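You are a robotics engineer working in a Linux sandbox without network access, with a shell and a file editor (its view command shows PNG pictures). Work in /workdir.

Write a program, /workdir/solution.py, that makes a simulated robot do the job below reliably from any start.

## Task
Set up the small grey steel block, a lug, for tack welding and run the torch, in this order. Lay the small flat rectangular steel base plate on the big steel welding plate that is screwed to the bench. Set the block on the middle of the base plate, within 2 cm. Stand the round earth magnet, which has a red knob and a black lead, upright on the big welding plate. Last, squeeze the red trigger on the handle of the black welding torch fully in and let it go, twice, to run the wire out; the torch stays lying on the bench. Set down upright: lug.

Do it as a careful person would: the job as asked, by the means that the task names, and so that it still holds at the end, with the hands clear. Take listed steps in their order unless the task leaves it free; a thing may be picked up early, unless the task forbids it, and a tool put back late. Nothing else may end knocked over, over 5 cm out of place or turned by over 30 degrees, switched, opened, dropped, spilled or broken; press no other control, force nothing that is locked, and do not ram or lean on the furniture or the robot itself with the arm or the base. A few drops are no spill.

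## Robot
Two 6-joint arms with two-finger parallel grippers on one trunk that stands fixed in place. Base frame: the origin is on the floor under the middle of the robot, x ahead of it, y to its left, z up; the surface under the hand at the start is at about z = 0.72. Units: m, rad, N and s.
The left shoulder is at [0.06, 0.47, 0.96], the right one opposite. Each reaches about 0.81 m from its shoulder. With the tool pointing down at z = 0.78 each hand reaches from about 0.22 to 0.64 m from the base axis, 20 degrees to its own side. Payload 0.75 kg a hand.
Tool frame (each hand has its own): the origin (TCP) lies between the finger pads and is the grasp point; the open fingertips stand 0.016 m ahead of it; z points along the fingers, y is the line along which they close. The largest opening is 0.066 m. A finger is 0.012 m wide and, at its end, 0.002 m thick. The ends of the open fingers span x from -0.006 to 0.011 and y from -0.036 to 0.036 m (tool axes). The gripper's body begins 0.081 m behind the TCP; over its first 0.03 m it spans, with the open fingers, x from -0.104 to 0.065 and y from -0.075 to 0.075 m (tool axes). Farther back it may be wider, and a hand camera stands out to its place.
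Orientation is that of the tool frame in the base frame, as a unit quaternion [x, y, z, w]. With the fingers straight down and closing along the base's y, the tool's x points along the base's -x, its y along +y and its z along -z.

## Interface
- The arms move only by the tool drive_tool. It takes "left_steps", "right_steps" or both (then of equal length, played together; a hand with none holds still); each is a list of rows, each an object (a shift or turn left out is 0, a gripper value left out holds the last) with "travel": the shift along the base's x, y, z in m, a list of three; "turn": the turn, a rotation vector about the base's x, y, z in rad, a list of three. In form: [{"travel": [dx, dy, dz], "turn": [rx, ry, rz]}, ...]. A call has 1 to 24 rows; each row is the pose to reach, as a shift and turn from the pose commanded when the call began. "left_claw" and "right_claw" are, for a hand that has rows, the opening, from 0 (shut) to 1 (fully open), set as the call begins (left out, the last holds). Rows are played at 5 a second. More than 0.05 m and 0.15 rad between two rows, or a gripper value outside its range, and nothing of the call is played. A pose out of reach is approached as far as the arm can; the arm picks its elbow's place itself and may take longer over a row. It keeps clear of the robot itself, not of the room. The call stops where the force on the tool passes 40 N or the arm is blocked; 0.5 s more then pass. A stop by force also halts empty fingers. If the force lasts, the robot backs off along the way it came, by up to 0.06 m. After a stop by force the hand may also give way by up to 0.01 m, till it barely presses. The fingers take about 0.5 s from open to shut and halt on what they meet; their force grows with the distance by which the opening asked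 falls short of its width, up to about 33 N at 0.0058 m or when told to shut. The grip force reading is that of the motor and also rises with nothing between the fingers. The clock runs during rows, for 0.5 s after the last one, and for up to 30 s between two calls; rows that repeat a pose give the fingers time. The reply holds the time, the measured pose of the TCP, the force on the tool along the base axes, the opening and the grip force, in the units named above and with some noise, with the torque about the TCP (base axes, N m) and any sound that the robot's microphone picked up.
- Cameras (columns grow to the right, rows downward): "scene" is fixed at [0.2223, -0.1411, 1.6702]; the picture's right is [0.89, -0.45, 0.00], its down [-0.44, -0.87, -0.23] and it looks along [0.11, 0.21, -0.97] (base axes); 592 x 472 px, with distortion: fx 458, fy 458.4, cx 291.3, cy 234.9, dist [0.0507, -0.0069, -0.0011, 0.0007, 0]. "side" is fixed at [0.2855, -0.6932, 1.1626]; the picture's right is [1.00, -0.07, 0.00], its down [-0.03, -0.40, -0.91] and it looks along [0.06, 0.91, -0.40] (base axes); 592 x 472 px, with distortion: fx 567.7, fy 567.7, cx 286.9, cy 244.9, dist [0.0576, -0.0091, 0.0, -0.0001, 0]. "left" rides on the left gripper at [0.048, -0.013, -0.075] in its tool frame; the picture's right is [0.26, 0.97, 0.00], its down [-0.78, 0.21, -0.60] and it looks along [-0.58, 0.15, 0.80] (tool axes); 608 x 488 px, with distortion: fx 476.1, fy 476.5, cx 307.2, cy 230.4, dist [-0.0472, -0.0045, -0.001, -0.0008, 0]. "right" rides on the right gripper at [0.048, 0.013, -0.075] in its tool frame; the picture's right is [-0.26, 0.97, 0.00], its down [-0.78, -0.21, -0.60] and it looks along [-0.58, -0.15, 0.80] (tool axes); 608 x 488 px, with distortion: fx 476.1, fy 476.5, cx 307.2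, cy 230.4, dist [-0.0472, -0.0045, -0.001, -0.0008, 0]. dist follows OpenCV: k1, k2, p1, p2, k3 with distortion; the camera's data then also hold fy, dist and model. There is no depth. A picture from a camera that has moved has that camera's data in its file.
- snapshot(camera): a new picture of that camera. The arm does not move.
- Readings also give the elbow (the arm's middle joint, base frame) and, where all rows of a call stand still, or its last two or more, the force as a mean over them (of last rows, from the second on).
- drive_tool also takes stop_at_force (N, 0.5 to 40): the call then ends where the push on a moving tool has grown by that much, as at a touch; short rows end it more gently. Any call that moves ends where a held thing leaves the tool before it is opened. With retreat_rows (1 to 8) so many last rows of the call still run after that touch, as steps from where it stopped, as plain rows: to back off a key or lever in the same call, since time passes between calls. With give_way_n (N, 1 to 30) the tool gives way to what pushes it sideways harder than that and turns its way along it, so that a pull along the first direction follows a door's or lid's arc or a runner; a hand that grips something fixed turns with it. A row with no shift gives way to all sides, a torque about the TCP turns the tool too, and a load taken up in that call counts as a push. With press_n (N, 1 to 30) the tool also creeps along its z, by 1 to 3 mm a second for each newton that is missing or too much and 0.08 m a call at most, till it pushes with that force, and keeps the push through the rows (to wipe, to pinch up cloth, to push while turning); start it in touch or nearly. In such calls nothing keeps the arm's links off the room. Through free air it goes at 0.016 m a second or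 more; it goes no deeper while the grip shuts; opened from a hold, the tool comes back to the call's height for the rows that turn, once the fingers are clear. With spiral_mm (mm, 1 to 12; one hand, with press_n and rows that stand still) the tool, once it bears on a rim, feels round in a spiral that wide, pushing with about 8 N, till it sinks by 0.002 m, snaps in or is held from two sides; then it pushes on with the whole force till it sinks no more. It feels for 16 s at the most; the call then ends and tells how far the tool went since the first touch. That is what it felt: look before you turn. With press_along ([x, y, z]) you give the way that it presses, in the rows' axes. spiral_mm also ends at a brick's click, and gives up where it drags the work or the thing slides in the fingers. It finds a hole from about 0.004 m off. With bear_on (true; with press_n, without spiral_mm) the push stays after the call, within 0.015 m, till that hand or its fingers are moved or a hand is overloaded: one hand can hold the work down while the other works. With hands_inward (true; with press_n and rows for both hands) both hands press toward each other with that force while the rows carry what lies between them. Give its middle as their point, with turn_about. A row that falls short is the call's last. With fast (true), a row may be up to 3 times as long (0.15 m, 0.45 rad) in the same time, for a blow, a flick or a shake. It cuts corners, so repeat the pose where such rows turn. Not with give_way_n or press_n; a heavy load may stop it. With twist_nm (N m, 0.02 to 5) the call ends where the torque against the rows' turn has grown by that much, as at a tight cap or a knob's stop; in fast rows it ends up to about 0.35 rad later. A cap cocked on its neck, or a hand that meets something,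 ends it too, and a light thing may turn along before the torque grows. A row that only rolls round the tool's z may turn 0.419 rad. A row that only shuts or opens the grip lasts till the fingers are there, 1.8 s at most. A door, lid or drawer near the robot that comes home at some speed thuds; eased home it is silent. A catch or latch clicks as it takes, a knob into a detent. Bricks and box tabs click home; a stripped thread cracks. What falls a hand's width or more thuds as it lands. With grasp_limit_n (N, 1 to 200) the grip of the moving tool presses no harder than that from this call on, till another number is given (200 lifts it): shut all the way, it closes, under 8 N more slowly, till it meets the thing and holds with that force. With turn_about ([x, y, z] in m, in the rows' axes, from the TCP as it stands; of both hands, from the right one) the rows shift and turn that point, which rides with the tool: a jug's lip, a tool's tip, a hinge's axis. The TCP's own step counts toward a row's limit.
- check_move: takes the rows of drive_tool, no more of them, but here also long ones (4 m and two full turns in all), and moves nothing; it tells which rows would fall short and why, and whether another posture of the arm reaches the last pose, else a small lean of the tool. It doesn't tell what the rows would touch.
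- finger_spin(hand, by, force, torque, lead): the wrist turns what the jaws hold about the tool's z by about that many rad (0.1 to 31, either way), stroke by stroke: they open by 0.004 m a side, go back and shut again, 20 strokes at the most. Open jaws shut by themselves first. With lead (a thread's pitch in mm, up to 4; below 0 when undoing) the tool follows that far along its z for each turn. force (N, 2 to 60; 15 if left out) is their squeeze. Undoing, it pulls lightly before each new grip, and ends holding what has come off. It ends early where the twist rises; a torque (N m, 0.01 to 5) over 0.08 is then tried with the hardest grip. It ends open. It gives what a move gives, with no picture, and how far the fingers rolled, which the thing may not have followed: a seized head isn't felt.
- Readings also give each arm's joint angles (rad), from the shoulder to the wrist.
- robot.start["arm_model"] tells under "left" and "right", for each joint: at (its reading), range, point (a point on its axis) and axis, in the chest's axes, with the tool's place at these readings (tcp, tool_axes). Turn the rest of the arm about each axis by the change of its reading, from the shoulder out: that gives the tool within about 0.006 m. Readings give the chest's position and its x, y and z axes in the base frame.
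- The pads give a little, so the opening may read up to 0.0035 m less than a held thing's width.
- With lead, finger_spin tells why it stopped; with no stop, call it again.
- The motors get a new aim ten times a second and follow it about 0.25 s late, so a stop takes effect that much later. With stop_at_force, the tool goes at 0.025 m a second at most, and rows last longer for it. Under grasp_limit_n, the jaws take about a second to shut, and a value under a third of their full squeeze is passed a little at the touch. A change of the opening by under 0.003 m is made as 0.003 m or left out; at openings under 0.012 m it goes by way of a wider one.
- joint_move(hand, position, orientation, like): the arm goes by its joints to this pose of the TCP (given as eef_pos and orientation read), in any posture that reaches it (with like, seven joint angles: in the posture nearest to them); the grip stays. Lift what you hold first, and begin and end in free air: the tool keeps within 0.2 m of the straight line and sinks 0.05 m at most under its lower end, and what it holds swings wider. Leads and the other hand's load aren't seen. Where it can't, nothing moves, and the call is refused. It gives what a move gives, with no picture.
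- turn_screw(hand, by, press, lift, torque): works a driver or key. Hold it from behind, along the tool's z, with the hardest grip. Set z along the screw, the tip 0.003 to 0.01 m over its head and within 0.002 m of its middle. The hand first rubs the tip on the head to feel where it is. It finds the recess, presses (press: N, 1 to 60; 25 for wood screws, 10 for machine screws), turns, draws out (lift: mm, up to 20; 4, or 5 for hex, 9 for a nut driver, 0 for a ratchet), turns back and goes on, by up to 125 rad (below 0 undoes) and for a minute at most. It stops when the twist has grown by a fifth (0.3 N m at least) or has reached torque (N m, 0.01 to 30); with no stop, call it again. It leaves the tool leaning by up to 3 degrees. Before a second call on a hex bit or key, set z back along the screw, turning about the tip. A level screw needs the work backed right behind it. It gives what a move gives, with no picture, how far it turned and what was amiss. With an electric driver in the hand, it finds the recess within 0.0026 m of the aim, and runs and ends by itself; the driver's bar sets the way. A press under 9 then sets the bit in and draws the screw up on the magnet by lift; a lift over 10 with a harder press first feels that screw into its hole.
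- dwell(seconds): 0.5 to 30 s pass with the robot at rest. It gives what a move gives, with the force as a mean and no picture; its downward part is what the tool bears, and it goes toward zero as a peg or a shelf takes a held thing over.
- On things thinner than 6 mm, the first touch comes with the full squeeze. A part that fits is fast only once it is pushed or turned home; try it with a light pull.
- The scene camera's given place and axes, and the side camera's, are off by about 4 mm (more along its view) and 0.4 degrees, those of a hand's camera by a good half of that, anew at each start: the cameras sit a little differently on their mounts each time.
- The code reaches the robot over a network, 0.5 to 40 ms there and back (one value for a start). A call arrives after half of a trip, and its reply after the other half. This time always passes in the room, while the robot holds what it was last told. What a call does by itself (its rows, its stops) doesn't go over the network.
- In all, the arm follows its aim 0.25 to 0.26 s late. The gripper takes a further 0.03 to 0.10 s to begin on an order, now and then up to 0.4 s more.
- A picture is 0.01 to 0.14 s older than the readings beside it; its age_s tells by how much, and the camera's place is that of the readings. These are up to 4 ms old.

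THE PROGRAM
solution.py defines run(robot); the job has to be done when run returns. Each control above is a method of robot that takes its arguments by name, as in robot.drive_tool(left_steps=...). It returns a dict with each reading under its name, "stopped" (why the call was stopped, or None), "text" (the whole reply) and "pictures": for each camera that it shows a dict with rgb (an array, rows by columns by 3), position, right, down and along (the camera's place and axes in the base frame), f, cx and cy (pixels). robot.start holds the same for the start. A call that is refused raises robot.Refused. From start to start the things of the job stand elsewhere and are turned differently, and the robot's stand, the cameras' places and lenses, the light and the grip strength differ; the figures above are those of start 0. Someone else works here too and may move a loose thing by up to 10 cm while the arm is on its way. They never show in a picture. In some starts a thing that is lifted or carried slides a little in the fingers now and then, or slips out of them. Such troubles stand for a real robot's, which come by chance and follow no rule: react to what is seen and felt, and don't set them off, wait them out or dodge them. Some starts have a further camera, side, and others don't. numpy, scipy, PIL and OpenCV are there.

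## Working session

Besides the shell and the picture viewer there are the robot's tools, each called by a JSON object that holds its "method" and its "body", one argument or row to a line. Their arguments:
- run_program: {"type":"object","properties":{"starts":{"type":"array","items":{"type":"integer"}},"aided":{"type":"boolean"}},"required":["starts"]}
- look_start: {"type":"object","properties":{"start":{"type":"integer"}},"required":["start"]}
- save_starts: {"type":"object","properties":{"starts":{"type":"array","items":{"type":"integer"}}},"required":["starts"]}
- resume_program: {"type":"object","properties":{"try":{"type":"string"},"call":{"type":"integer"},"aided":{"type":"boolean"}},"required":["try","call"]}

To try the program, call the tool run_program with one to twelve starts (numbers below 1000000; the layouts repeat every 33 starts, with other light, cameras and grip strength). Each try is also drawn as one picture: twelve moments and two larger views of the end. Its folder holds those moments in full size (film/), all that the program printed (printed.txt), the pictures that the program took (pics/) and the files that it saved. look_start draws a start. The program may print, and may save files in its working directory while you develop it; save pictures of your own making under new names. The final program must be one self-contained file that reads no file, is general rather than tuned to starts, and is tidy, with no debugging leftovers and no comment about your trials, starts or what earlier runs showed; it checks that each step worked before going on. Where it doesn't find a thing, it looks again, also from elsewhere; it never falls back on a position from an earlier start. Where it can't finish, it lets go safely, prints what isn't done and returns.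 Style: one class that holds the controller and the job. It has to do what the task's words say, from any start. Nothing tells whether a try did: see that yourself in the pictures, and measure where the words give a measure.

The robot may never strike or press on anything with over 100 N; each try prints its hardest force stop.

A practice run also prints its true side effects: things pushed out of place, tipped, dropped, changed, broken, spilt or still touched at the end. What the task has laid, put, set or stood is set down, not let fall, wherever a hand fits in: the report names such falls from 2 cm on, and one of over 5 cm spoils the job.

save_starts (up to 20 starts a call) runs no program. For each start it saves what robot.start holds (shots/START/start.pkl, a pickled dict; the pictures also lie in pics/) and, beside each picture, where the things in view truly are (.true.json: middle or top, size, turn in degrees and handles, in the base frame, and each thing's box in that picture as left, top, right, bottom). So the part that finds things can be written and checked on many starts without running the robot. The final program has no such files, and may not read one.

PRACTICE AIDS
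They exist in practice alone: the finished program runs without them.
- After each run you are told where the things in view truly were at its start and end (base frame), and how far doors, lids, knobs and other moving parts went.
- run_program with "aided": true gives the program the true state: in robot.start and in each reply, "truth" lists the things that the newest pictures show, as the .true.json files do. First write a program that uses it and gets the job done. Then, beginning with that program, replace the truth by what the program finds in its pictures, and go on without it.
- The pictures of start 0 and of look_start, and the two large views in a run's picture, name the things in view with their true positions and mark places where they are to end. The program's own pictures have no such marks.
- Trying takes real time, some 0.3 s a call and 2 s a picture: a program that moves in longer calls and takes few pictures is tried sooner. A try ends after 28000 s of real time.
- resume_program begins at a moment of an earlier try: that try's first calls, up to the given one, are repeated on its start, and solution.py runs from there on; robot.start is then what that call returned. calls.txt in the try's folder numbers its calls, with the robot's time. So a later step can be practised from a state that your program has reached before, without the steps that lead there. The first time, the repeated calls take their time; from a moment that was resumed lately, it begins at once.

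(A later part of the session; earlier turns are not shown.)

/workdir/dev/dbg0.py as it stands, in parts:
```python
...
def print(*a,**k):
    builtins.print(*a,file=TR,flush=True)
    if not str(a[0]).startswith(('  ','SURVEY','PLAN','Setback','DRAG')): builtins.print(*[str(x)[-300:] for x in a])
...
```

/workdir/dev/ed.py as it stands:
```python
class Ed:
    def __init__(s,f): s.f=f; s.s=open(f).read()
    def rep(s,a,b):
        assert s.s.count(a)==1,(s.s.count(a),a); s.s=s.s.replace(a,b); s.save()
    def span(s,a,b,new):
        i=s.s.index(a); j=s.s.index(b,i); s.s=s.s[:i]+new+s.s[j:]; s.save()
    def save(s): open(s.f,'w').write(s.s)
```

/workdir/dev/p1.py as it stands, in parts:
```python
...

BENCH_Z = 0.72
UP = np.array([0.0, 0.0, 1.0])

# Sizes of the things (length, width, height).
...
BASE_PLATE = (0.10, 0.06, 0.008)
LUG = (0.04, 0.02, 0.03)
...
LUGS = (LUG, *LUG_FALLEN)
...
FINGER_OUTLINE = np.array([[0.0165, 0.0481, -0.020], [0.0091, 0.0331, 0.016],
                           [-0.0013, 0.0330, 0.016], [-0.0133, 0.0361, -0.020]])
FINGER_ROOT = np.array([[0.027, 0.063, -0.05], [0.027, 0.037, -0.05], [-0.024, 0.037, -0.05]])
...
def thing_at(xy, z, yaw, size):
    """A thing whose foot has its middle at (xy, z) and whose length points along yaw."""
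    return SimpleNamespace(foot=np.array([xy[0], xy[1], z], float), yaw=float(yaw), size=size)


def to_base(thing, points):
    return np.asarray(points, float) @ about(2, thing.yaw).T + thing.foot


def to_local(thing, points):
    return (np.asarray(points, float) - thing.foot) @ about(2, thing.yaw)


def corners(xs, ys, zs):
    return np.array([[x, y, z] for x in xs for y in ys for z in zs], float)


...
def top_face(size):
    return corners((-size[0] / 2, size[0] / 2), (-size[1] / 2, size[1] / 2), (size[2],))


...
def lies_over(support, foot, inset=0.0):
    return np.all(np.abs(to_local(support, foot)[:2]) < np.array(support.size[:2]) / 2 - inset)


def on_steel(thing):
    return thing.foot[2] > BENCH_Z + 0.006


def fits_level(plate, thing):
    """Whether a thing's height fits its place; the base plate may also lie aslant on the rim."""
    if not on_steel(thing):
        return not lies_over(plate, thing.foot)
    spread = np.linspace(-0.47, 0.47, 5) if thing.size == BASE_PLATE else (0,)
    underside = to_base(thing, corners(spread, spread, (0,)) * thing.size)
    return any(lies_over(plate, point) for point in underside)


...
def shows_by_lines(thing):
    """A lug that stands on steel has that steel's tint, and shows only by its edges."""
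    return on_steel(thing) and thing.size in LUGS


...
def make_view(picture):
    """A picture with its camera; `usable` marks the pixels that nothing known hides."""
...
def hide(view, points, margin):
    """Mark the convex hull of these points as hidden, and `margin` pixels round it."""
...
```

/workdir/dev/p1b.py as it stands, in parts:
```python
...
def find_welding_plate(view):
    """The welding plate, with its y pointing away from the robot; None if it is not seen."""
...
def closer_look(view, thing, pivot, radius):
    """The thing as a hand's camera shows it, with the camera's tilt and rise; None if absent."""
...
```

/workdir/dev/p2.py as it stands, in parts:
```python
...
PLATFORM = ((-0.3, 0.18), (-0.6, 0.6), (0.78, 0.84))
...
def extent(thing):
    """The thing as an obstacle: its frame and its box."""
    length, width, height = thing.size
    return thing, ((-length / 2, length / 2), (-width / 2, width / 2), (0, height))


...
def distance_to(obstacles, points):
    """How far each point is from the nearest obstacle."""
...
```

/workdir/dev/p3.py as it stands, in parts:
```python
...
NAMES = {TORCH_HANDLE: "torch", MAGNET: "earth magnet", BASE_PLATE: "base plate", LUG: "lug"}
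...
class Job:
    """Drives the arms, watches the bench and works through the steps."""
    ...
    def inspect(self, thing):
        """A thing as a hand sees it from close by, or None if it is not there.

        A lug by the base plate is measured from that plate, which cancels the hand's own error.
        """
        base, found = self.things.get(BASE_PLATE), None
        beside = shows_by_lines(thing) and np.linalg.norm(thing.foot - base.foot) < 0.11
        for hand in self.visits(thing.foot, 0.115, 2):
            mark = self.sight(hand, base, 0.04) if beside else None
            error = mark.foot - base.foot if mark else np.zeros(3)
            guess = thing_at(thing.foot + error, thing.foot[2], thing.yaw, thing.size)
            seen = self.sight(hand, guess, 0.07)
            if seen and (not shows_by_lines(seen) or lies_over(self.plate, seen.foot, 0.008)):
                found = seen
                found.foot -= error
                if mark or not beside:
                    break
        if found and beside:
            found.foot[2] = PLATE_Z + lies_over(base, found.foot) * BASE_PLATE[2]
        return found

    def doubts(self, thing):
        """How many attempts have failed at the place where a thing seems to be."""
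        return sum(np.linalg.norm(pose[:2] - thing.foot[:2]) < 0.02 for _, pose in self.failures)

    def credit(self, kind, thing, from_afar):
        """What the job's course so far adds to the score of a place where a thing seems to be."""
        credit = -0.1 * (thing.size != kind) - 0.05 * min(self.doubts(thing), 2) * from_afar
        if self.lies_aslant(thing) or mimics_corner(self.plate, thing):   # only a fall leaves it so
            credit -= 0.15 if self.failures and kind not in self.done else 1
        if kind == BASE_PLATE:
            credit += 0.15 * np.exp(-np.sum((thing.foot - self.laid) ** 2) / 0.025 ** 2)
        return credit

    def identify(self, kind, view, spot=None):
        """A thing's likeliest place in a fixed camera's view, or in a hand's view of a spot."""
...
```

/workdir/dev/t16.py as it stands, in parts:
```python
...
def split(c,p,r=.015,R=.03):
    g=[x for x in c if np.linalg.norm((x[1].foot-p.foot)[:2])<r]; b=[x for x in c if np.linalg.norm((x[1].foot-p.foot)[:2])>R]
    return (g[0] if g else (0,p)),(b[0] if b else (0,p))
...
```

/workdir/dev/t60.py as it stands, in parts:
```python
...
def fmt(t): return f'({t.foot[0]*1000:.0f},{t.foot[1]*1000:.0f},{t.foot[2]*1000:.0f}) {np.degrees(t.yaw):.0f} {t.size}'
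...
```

View /tmp/b.png

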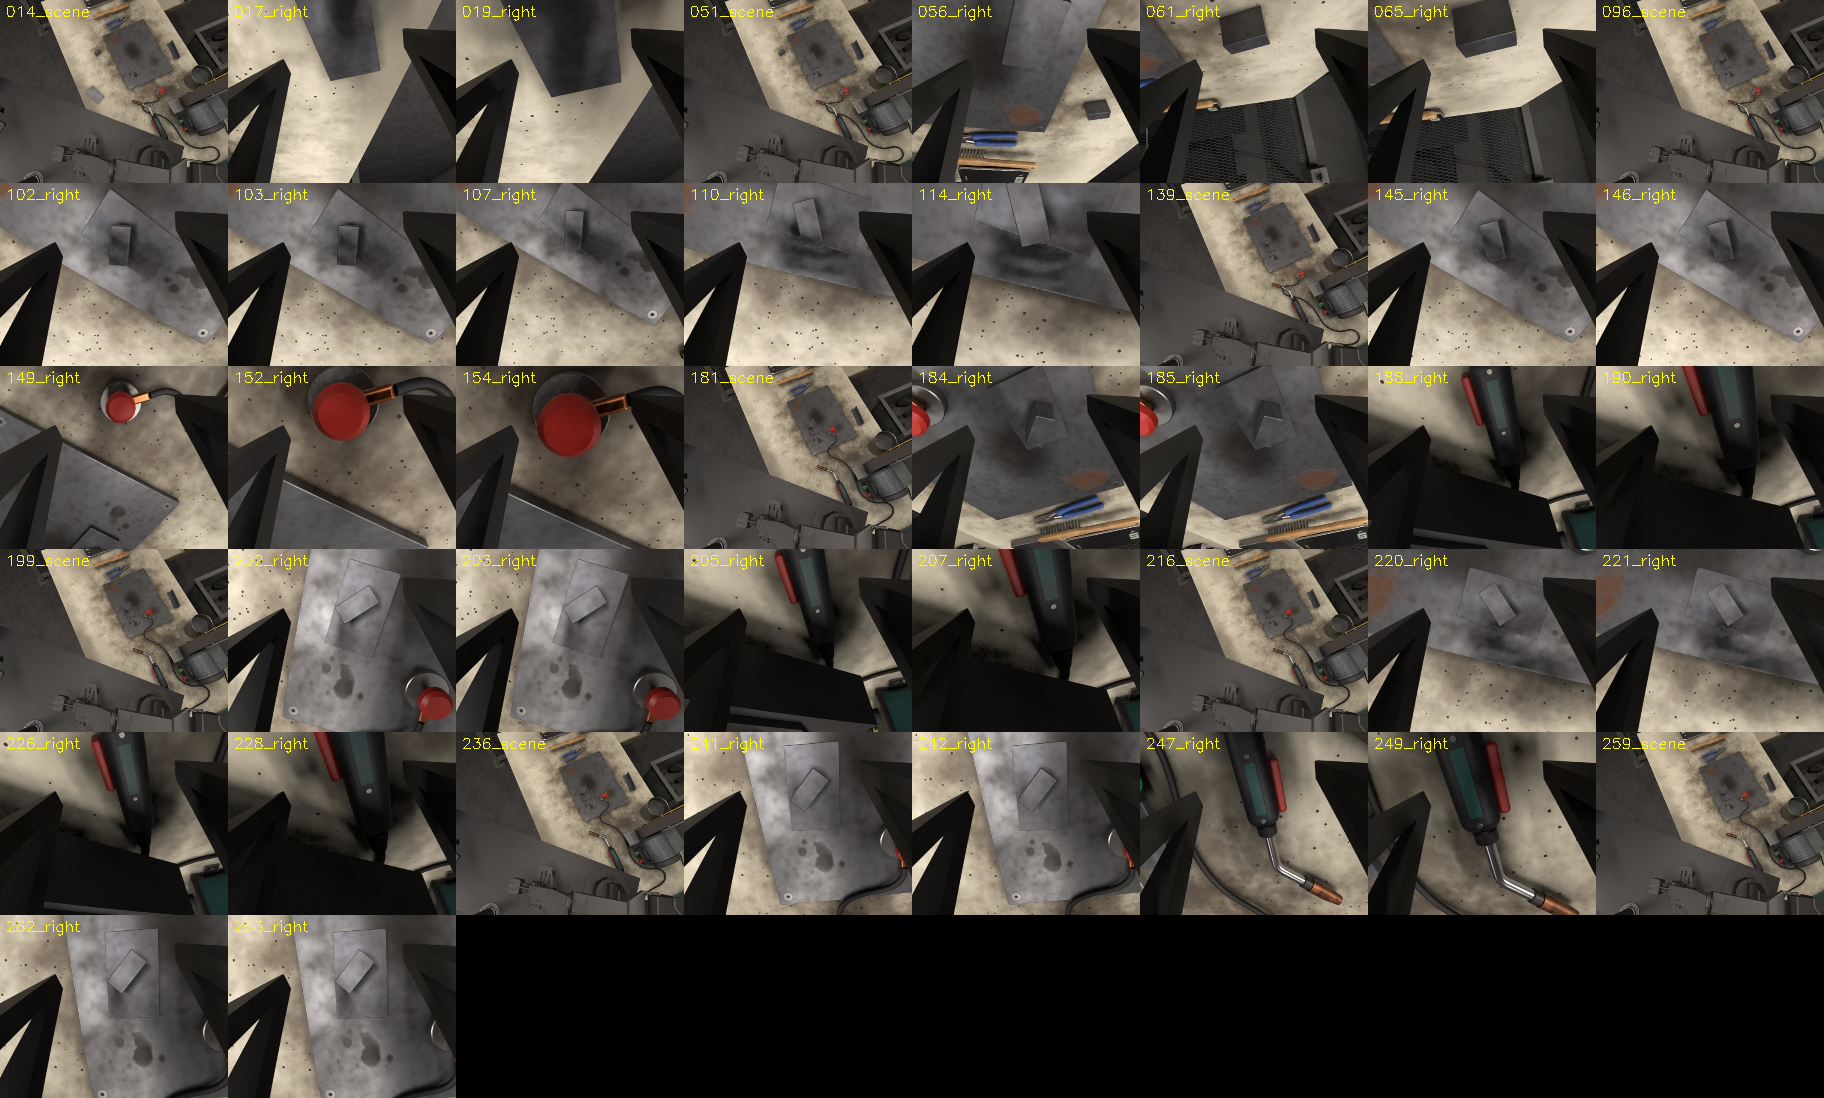

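```bash
cd /workdir/dev; mkdir -p old13; cp p1.py p1b.py p2.py p3.py old13/; nproc; cat > t62.py <<'E'
import sys, json, cv2, glob, pickle, numpy as np, multiprocessing as mp
cv2.setNumThreads(1)
src=''.join(open(f).read() for f in ('p1.py','p1b.py','p2.py','p3.py')); exec(src)
def load(p):
    j=json.load(open(p+'.json')); j['rgb']=cv2.imread(p+'.png')[...,::-1].copy(); v=make_view(j); hide(v,corners(*PLATFORM),2); return v
_l=likeliest
def likeliest(found,least):
    global FOUND; FOUND=found; return _l(found,least)
def one(r):
    ps=[p[:-4] for p in sorted(glob.glob(r+'/pics/*_scene.png'))[1:]]
    ps=[ps[0],ps[1],ps[-1]]; out=[]
    W=find_welding_plate(load(ps[0]))
    for i,p in enumerate(ps):
        J=Job.__new__(Job); J.things={}; J.failures=[(None,np.zeros(5))]*(i==2); J.done=set(); J.laid=np.zeros(3); J.plate=W
        v=load(p)
        for k in NAMES:
            t=J.identify(k,v)
            if k in (BASE_PLATE,LUG):
                c=sorted([x for x in FOUND if not on_steel(x[1])],key=lambda x:-x[0]); o=[]
                for s,x in c:
                    if all(np.linalg.norm(x.foot-y.foot)>.03 for _,y in o): o.append((s,x))
                out.append((r[-12:],i,NAMES[k],[(round(float(s),2),tuple(int(a) for a in to_local(W,x.foot)[:2]*1000),int(1000*distance_to([extent(W)],to_base(x,top_face(x.size)*[1,1,0])).min())) for s,x in o[:4]]))
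            if t: J.things[k]=t
    return out
if __name__=='__main__':
    rs=sorted(glob.glob('../runs/07[345]_start*'))
    with mp.Pool(4) as P: res=sum(P.map(one,rs),[])
    pickle.dump(res,open('t62.pkl','wb'))
    for name in ('base plate','lug'):
        print(name,'first view, best:',sorted(x[3][0][0] for x in res if x[1]==0 and x[2]==name and x[3]))
        print(name,'last view (all false):',sorted([c for x in res if x[1]==2 and x[2]==name for c in x[3] if c[0]>0.3],reverse=True)[:25])
        print(name,'by the rim:',sorted([(c,x[0],x[1]) for x in res if x[2]==name for c in x[3] if c[2]<15 and c[0]>0.25],reverse=True)[:20])
E
time python3 t62.py
```

```text
2
base plate first view, best: [0.79, 0.87, 0.9, 0.97, 0.98, 0.98, 0.98, 0.98, 0.98, 0.98, 0.98, 0.98, 0.98, 0.98, 0.98, 0.98, 0.98, 0.98, 0.98, 0.98, 0.98, 0.98, 0.98, 0.98, 0.98, 0.98, 0.98, 0.98, 0.98, 0.98, 0.98, 0.98, 0.98, 0.98, 0.98, 0.98]
base plate last view (all false): [(0.41, (272, 390), 193), (0.4, (452, -115), 194), (0.38, (122, 338), 137), (0.37, (485, -125), 228), (0.36, (453, -101), 195), (0.35, (482, -111), 226), (0.34, (421, -100), 163), (0.34, (179, 333), 137), (0.34, (173, 321), 124), (0.34, (-2, 351), 144), (0.33, (178, 355), 147), (0.31, (277, 321), 160), (0.31, (144, 349), 141), (0.31, (27, 339), 142)]
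base plate by the rim: [((0.98, (188, -216), 9), '073_start520', 0), ((0.98, (137, -208), 4), '075_start552', 0)]
lug first view, best: [0.45, 0.56, 0.61, 0.67, 0.67, 0.68, 0.69, 0.7, 0.71, 0.72, 0.73, 0.74, 0.74, 0.74, 0.75, 0.75, 0.76, 0.78, 0.78, 0.79, 0.79, 0.79, 0.79, 0.8, 0.8, 0.81, 0.83, 0.83, 0.84, 0.84, 0.84, 0.84, 0.85, 0.87, 0.88, 0.91]
lug last view (all false): [(0.98, (434, -131), 212), (0.98, (431, -122), 208), (0.73, (409, -112), 190), (0.7, (405, -122), 184), (0.59, (438, -125), 213), (0.54, (274, 335), 188), (0.45, (315, 343), 212), (0.45, (225, 324), 155), (0.45, (71, 322), 152), (0.44, (203, 302), 143), (0.43, (459, -108), 240), (0.41, (193, 317), 142), (0.4, (160, 316), 144), (0.39, (94, 376), 206), (0.39, (89, 320), 149), (0.38, (516, -431), 404), (0.38, (206, 306), 141), (0.37, (307, 409), 264), (0.37, (301, 338), 200), (0.37, (275, 310), 155), (0.34, (65, 311), 139), (0.33, (466, -124), 244), (0.33, (231, 308), 151), (0.33, (-21, 338), 167), (0.32, (547, -100), 325)]
lug by the rim: [((0.88, (-38, -181), 9), '075_start560', 1), ((0.85, (-38, -181), 9), '075_start560', 0), ((0.8, (95, -186), 14), '074_start530', 0), ((0.78, (94, -186), 14), '074_start530', 1), ((0.51, (1, -172), 3), '074_start531', 0), ((0.45, (82, -179), 7), '075_start558', 1), ((0.45, (82, -181), 11), '075_start558', 0), ((0.43, (0, -173), 4), '074_start531', 1)]
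real	3m59.428s
user	7m26.855s
sys	0m21.072s
```

```bash
cd /workdir/dev; cat > t63.py <<'E'
exec(open('t60.py').read().split("for n,fail")[0])
v=load(d+'006_scene'); hide(v,corners(*PLATFORM),2); W=find_welding_plate(v)
for n in ('011_right','015_right','030_right','072_right','077_right','323_right','327_right','331_right','334_right','338_right','342_right','346_right','510_right','513_right','517_right','527_right'):
    v=load(d+n); hand=n[4:]
    # tool pose from the nominal mount
    m=np.array([[-0.26,0.97,0],[-0.78,-0.21,-0.60],[-0.58,-0.15,0.80]]).T; m=Rotation.from_matrix(m).as_matrix()
    axes=v.rot@m.T; place=v.pos-axes@[0.048,0.013,-0.075]
    for side in (-1,1): hide(v,place+(np.vstack([FINGER_OUTLINE,FINGER_ROOT])*[1,side,1])@axes.T,12)
    r=closer_look(v,thing_at((.187,-.414),BENCH_Z,1.8,LUG),place,0.07)
    print(n,r and (fmt(r[0]),np.round(to_local(W,r[0].foot)[:2]*1000)),[round(float(s),2) for s,_ in FOUND])
E
python3 t63.py; grep -n "def ed\|class Ed" -A22 ed.py | head -40
```

```text
011_right None [0.42]
015_right ('(178,-351,720) 93 (0.04, 0.02, 0.03)', array([ 533., -428.])) [0.61]
030_right ('(186,-377,720) 148 (0.04, 0.02, 0.03)', array([ 559., -420.])) [0.52]
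072_right None []
077_right None []
323_right ('(177,-361,720) 135 (0.04, 0.02, 0.03)', array([ 544., -429.])) [0.55]
327_right ('(176,-461,720) 115 (0.04, 0.02, 0.03)', array([ 644., -430.])) [0.48]
331_right None [0.39]
334_right ('(190,-431,720) 138 (0.04, 0.02, 0.03)', array([ 613., -416.])) [0.57]
338_right None [0.44]
342_right ('(179,-383,720) 148 (0.04, 0.02, 0.03)', array([ 565., -427.])) [0.64]
346_right None [0.42]
510_right ('(178,-407,720) 142 (0.04, 0.02, 0.03)', array([ 589., -428.])) [0.52]
513_right ('(188,-486,720) 136 (0.04, 0.02, 0.03)', array([ 669., -418.])) [0.69]
517_right None [0.43]
527_right ('(183,-351,720) 126 (0.04, 0.02, 0.03)', array([ 534., -423.])) [0.48]
1:class Ed:
2-    def __init__(s,f): s.f=f; s.s=open(f).read()
3-    def rep(s,a,b):
4-        assert s.s.count(a)==1,(s.s.count(a),a); s.s=s.s.replace(a,b); s.save()
5-    def span(s,a,b,new):
6-        i=s.s.index(a); j=s.s.index(b,i); s.s=s.s[:i]+new+s.s[j:]; s.save()
7-    def save(s): open(s.f,'w').write(s.s)
```

```bash
cd /workdir/dev; python3 - <<'E'
from ed import Ed
e=Ed('p1.py')
e.rep('''BENCH_Z = 0.72
''','''BENCH_Z = 0.72
BENCH_SPAN = (-0.412, 0.25)   # how near and how far things may stand, from the welding plate
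''')
e.rep('''def fits_level(plate, thing):
''','''def within_bench(plate, thing):
    """Whether a thing stands clear of the bench's edges, past which the floor looks like steel."""
    return BENCH_SPAN[0] < to_local(plate, thing.foot)[1] < BENCH_SPAN[1]


def abuts(plate, thing):
    """Whether a steel part on the bench touches the welding plate, which blurs that side of it."""
    rim = np.abs(to_local(plate, to_base(thing, top_face(thing.size))))[:, :2]
    gap = (rim - np.array(plate.size[:2]) / 2).max(1).min()
    return thing.size in (BASE_PLATE, *LUGS) and not on_steel(thing) and -0.008 < gap < 0.015


def fits_level(plate, thing):
''')
e.rep('''        return not lies_over(plate, thing.foot)
''','''        return within_bench(plate, thing) and not lies_over(plate, thing.foot)
''')
e=Ed('p3.py')
e.rep('''            if seen and (not shows_by_lines(seen) or lies_over(self.plate, seen.foot, 0.008)):
''','''            if seen and (lies_over(self.plate, seen.foot, 0.008) if shows_by_lines(seen)
                         else within_bench(self.plate, seen)):
''')
e.rep('''        credit = -0.1 * (thing.size != kind) - 0.05 * min(self.doubts(thing), 2) * from_afar
''','''        credit = -0.1 * (thing.size != kind) - 0.05 * min(self.doubts(thing), 2) * from_afar
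        credit += 0.2 * abuts(self.plate, thing)
''')
e.rep('''"""What the job's course so far adds to the score of a place where a thing seems to be."""''','''"""What its surroundings and the job's course add to the score of a thing's place."""''')
E
python3 t60.py | sed 's/np.float64//g' | cut -c1-220; cat p1.py p1b.py p2.py p3.py > /tmp/s.py; awk 'length>100' /tmp/s.py; cat lint.py | head -30
```

```text
006_scene base plate (217,70,720) 98 (0.1, 0.06, 0.008) | [((0.87), '(217,70,720) 98 (0.1, 0.06, 0.008)'), ((0.38), '(687,348,732) 0 (0.1, 0.06, 0.008)'), ((0.36), '(559,330,732) 112 (0.1, 0.06, 0.008)')]
006_scene lug (426,100,720) 0 (0.04, 0.02, 0.03) | [((0.65), '(426,100,720) 0 (0.04, 0.02, 0.03)')]
069_scene base plate (539,259,732) 45 (0.1, 0.06, 0.008) | [((0.83), '(539,259,732) 45 (0.1, 0.06, 0.008)'), ((0.63), '(506,262,732) 150 (0.1, 0.06, 0.008)'), ((0.47), '(484,360,732) 38 (0.1, 0.06, 0.008)')]
069_scene lug (427,102,720) 165 (0.04, 0.02, 0.03) | [((0.62), '(427,102,720) 165 (0.04, 0.02, 0.03)')]
329_scene base plate (540,258,732) 38 (0.1, 0.06, 0.008) | [((0.9), '(540,258,732) 38 (0.1, 0.06, 0.008)'), ((0.69), '(501,263,732) 142 (0.1, 0.06, 0.008)'), ((0.42), '(567,327,732) 120 (0.1, 0.06, 0.008)')]
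329_scene lug (427,100,720) 150 (0.04, 0.02, 0.03) | [((0.65), '(427,100,720) 150 (0.04, 0.02, 0.03)')]
533_scene base plate (539,259,732) 45 (0.1, 0.06, 0.008) | [((0.88), '(539,259,732) 45 (0.1, 0.06, 0.008)'), ((0.61), '(503,264,732) 150 (0.1, 0.06, 0.008)'), ((0.47), '(702,32,732) 45 (0.1, 0.06, 0.008)')]
533_scene lug (428,99,720) 165 (0.04, 0.02, 0.03) | [((0.7), '(428,99,720) 165 (0.04, 0.02, 0.03)')]
007_side base plate None | [((0.55), '(220,73,720) 98 (0.1, 0.06, 0.008)'), ((0.47), '(715,55,732) 60 (0.1, 0.06, 0.008)'), ((0.33), '(582,19,732) 142 (0.1, 0.06, 0.008)')]
007_side lug (194,-389,720) 120 (0.04, 0.02, 0.03) | [((0.73), '(194,-389,720) 120 (0.04, 0.02, 0.03)'), ((0.68), '(430,104,720) 0 (0.04, 0.02, 0.03)')]
316_side base plate (541,267,732) 38 (0.1, 0.06, 0.008) | [((0.84), '(541,267,732) 38 (0.1, 0.06, 0.008)'), ((0.43), '(715,55,732) 60 (0.1, 0.06, 0.008)'), ((0.43), '(484,305,732) 135 (0.1, 0.06, 0.008)')]
316_side lug (202,-354,720) 120 (0.03, 0.02, 0.04) | [((0.69), '(202,-354,720) 120 (0.03, 0.02, 0.04)'), ((0.67), '(431,105,720) 165 (0.04, 0.02, 0.03)'), ((0.36), '(440,166,720) 150 (0.03, 0.02, 0.04)')]
(607,182,720) 270 (0.4, 0.3, 0.012)
import ast,re,collections
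src=open('/workdir/solution.py').read(); t=ast.parse(src)
for i,l in enumerate(src.split('\n'),1):
    if len(l)>100: print('long',i,len(l),l.strip()[:60])
    if l!=l.rstrip(): print('trail',i)
words=collections.Counter(re.findall(r'\w+',src))
for n in ast.walk(t):
    if isinstance(n,(ast.FunctionDef,ast.ClassDef)) and words[n.name]<2: print('unused def',n.name)
    if isinstance(n,ast.FunctionDef):
        st={x.id for x in ast.walk(n) if isinstance(x,ast.Name) and isinstance(x.ctx,ast.Store)}|{a.arg for a in n.args.args}
        ld={x.id for x in ast.walk(n) if isinstance(x,ast.Name) and isinstance(x.ctx,ast.Load)}
        for v in st-ld-{'_'}: print('unused local',n.name,v)
for n in t.body:
    if isinstance(n,ast.Assign):
        for x in ast.walk(n.targets[0]):
            if isinstance(x,ast.Name) and words[x.id]<2: print('unused const',x.id)
print(len(src.split('\n')),'lines'); print(re.findall(r'.*(?:open\(|pickle|start \d|trial|debug|truth).*',src))
```

```bash
cd /workdir/dev; cat > t64.py <<'E'
# old against new detection on saved scene pictures
import json, cv2, glob, numpy as np, multiprocessing as mp
cv2.setNumThreads(1)
def mod(d):
    g={}; exec(''.join(open(d+f).read() for f in ('p1.py','p1b.py','p2.py','p3.py')),g); return g
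N,O=mod('./'),mod('old13/')
def load(g,p):
    j=json.load(open(p+'.json')); j['rgb']=cv2.imread(p+'.png')[...,::-1].copy(); v=g['make_view'](j); g['hide'](v,g['corners'](*g['PLATFORM']),2); return v
def one(r):
    ps=[p[:-4] for p in sorted(glob.glob(r+'/pics/*_scene.png'))[1:]]
    W=N['find_welding_plate'](load(N,ps[0])); out=[]
    for i,p in enumerate(ps[:4]):
        res=[]; cache={}
        for g in (O,N):
            if 'ft' not in g: g['ft']=g['find_things']
            def ft(v,size,level,c,rad,g=g):
                key=(size,level,v.usable.tobytes())
                if key not in cache: cache[key]=g['ft'](v,size,level,c,rad)
                return cache[key]
            g['find_things']=ft
            J=g['Job'].__new__(g['Job']); J.things={}; J.failures=[(None,np.zeros(5))]*(i>0); J.done=set(); J.laid=np.zeros(3); J.plate=W
            v=load(g,p); row={}
            for k,n in g['NAMES'].items():
                t=J.identify(k,v)
                if t: J.things[k]=t
                row[n]=t and (tuple(int(a) for a in g['to_local'](W,t.foot)*1000),t.size)
            res.append(row)
        out+=[(r[-12:],p[-9:],n,res[0][n],res[1][n]) for n in res[0] if res[0][n]!=res[1][n]]
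    return out
if __name__=='__main__':
    rs=sorted(glob.glob('../runs/07[345]_start*'))
    with mp.Pool(2) as P:
        for o in P.imap(one,rs):
            for x in o: print(x,flush=True)
E
time timeout 570 python3 t64.py
```

```text
('073_start508', '115_scene', 'lug', ((273, 329, 0), (0.03, 0.02, 0.04)), None)
('074_start531', '011_scene', 'lug', ((313, 363, 0), (0.04, 0.02, 0.03)), ((1, -172, 0), (0.04, 0.02, 0.03)))
('074_start531', '265_scene', 'lug', ((303, 346, 0), (0.04, 0.02, 0.03)), None)
('074_start538', '076_scene', 'lug', ((192, 318, 0), (0.04, 0.02, 0.03)), None)
('075_start552', '011_scene', 'lug', ((-25, -187, 0), (0.04, 0.02, 0.03)), ((-24, -187, 0), (0.04, 0.02, 0.03)))
('075_start552', '038_scene', 'lug', ((-25, -187, 0), (0.04, 0.02, 0.03)), ((-25, -189, 0), (0.04, 0.03, 0.02)))
('075_start558', '006_scene', 'lug', None, ((82, -181, 0), (0.04, 0.02, 0.03)))
('075_start558', '027_scene', 'lug', None, ((82, -179, 0), (0.04, 0.02, 0.03)))
('075_start558', '069_scene', 'lug', None, ((80, -180, 0), (0.04, 0.02, 0.03)))
('075_start558', '075_scene', 'lug', None, ((82, -180, 0), (0.04, 0.02, 0.03)))
real	5m1.040s
user	9m26.789s
sys	0m18.259s
```

```bash
cd /workdir/dev; python3 - <<'E'
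from ed import Ed
e=Ed('p1.py')
e.span('def abuts(plate, thing):','def fits_level','''def gap_to_rim(plate, thing):
    """How far a thing's nearest corner lies outside the welding plate."""
    tips = np.abs(to_local(plate, to_base(thing, top_face(thing.size))))[:, :2]
    return (tips - np.array(plate.size[:2]) / 2).max(1).min()


''')
e=Ed('p3.py')
e.rep('''        credit += 0.2 * abuts(self.plate, thing)
''','''        if kind in (BASE_PLATE, LUG) and not on_steel(thing):   # a side by the rim does not show
            gap = gap_to_rim(self.plate, thing)
            credit += np.interp(gap, (-0.012, -0.006, 0.01, 0.03), (0, 0.2, 0.2, 0))
''')
E
sed -i "s#rs=sorted(glob.glob('../runs/07\[345\]_start\*'))#rs=['../runs/'+x for x in ('075_start552','075_start558','074_start531','074_start530','075_start560','073_start520','074_start540','073_start542','073_start509','074_start539')]#" t64.py; time python3 t64.py
cat p1.py p1b.py p2.py p3.py > ../solution.py; python3 lint.py; diff <(cat old13/p1.py old13/p1b.py old13/p2.py old13/p3.py) ../solution.py
```

```text
('075_start558', '006_scene', 'lug', None, ((82, -179, 0), (0.04, 0.02, 0.03)))
('075_start558', '027_scene', 'lug', None, ((82, -179, 0), (0.04, 0.02, 0.03)))
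('075_start558', '069_scene', 'lug', None, ((80, -180, 0), (0.04, 0.02, 0.03)))
('075_start558', '075_scene', 'lug', None, ((82, -180, 0), (0.04, 0.02, 0.03)))
('074_start531', '011_scene', 'lug', ((313, 363, 0), (0.04, 0.02, 0.03)), ((1, -172, 0), (0.04, 0.02, 0.03)))
('074_start531', '265_scene', 'lug', ((303, 346, 0), (0.04, 0.02, 0.03)), None)
('074_start530', '054_scene', 'lug', ((94, -186, 0), (0.04, 0.02, 0.03)), ((94, -184, 0), (0.04, 0.02, 0.03)))
unused def __init__
1636 lines
[]
15a16
> BENCH_SPAN = (-0.412, 0.25)   # how near and how far things may stand, from the welding plate
98a100,110
> def within_bench(plate, thing):
>     """Whether a thing stands clear of the bench's edges, past which the floor looks like steel."""
>     return BENCH_SPAN[0] < to_local(plate, thing.foot)[1] < BENCH_SPAN[1]
> 
> 
> def gap_to_rim(plate, thing):
>     """How far a thing's nearest corner lies outside the welding plate."""
>     tips = np.abs(to_local(plate, to_base(thing, top_face(thing.size))))[:, :2]
>     return (tips - np.array(plate.size[:2]) / 2).max(1).min()
> 
> 
102c114
<         return not lies_over(plate, thing.foot)
---
>         return within_bench(plate, thing) and not lies_over(plate, thing.foot)
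1138c1150,1151
<             if seen and (not shows_by_lines(seen) or lies_over(self.plate, seen.foot, 0.008)):
---
>             if seen and (lies_over(self.plate, seen.foot, 0.008) if shows_by_lines(seen)
>                          else within_bench(self.plate, seen)):
1152c1165
<         """What the job's course so far adds to the score of a place where a thing seems to be."""
---
>         """What its surroundings and the job's course add to the score of a thing's place."""
1153a1167,1169
>         if kind in (BASE_PLATE, LUG) and not on_steel(thing):   # a side by the rim does not show
>             gap = gap_to_rim(self.plate, thing)
>             credit += np.interp(gap, (-0.012, -0.006, 0.01, 0.03), (0, 0.2, 0.2, 0))
real	1m24.400s
user	2m39.467s
sys	0m5.018s
```

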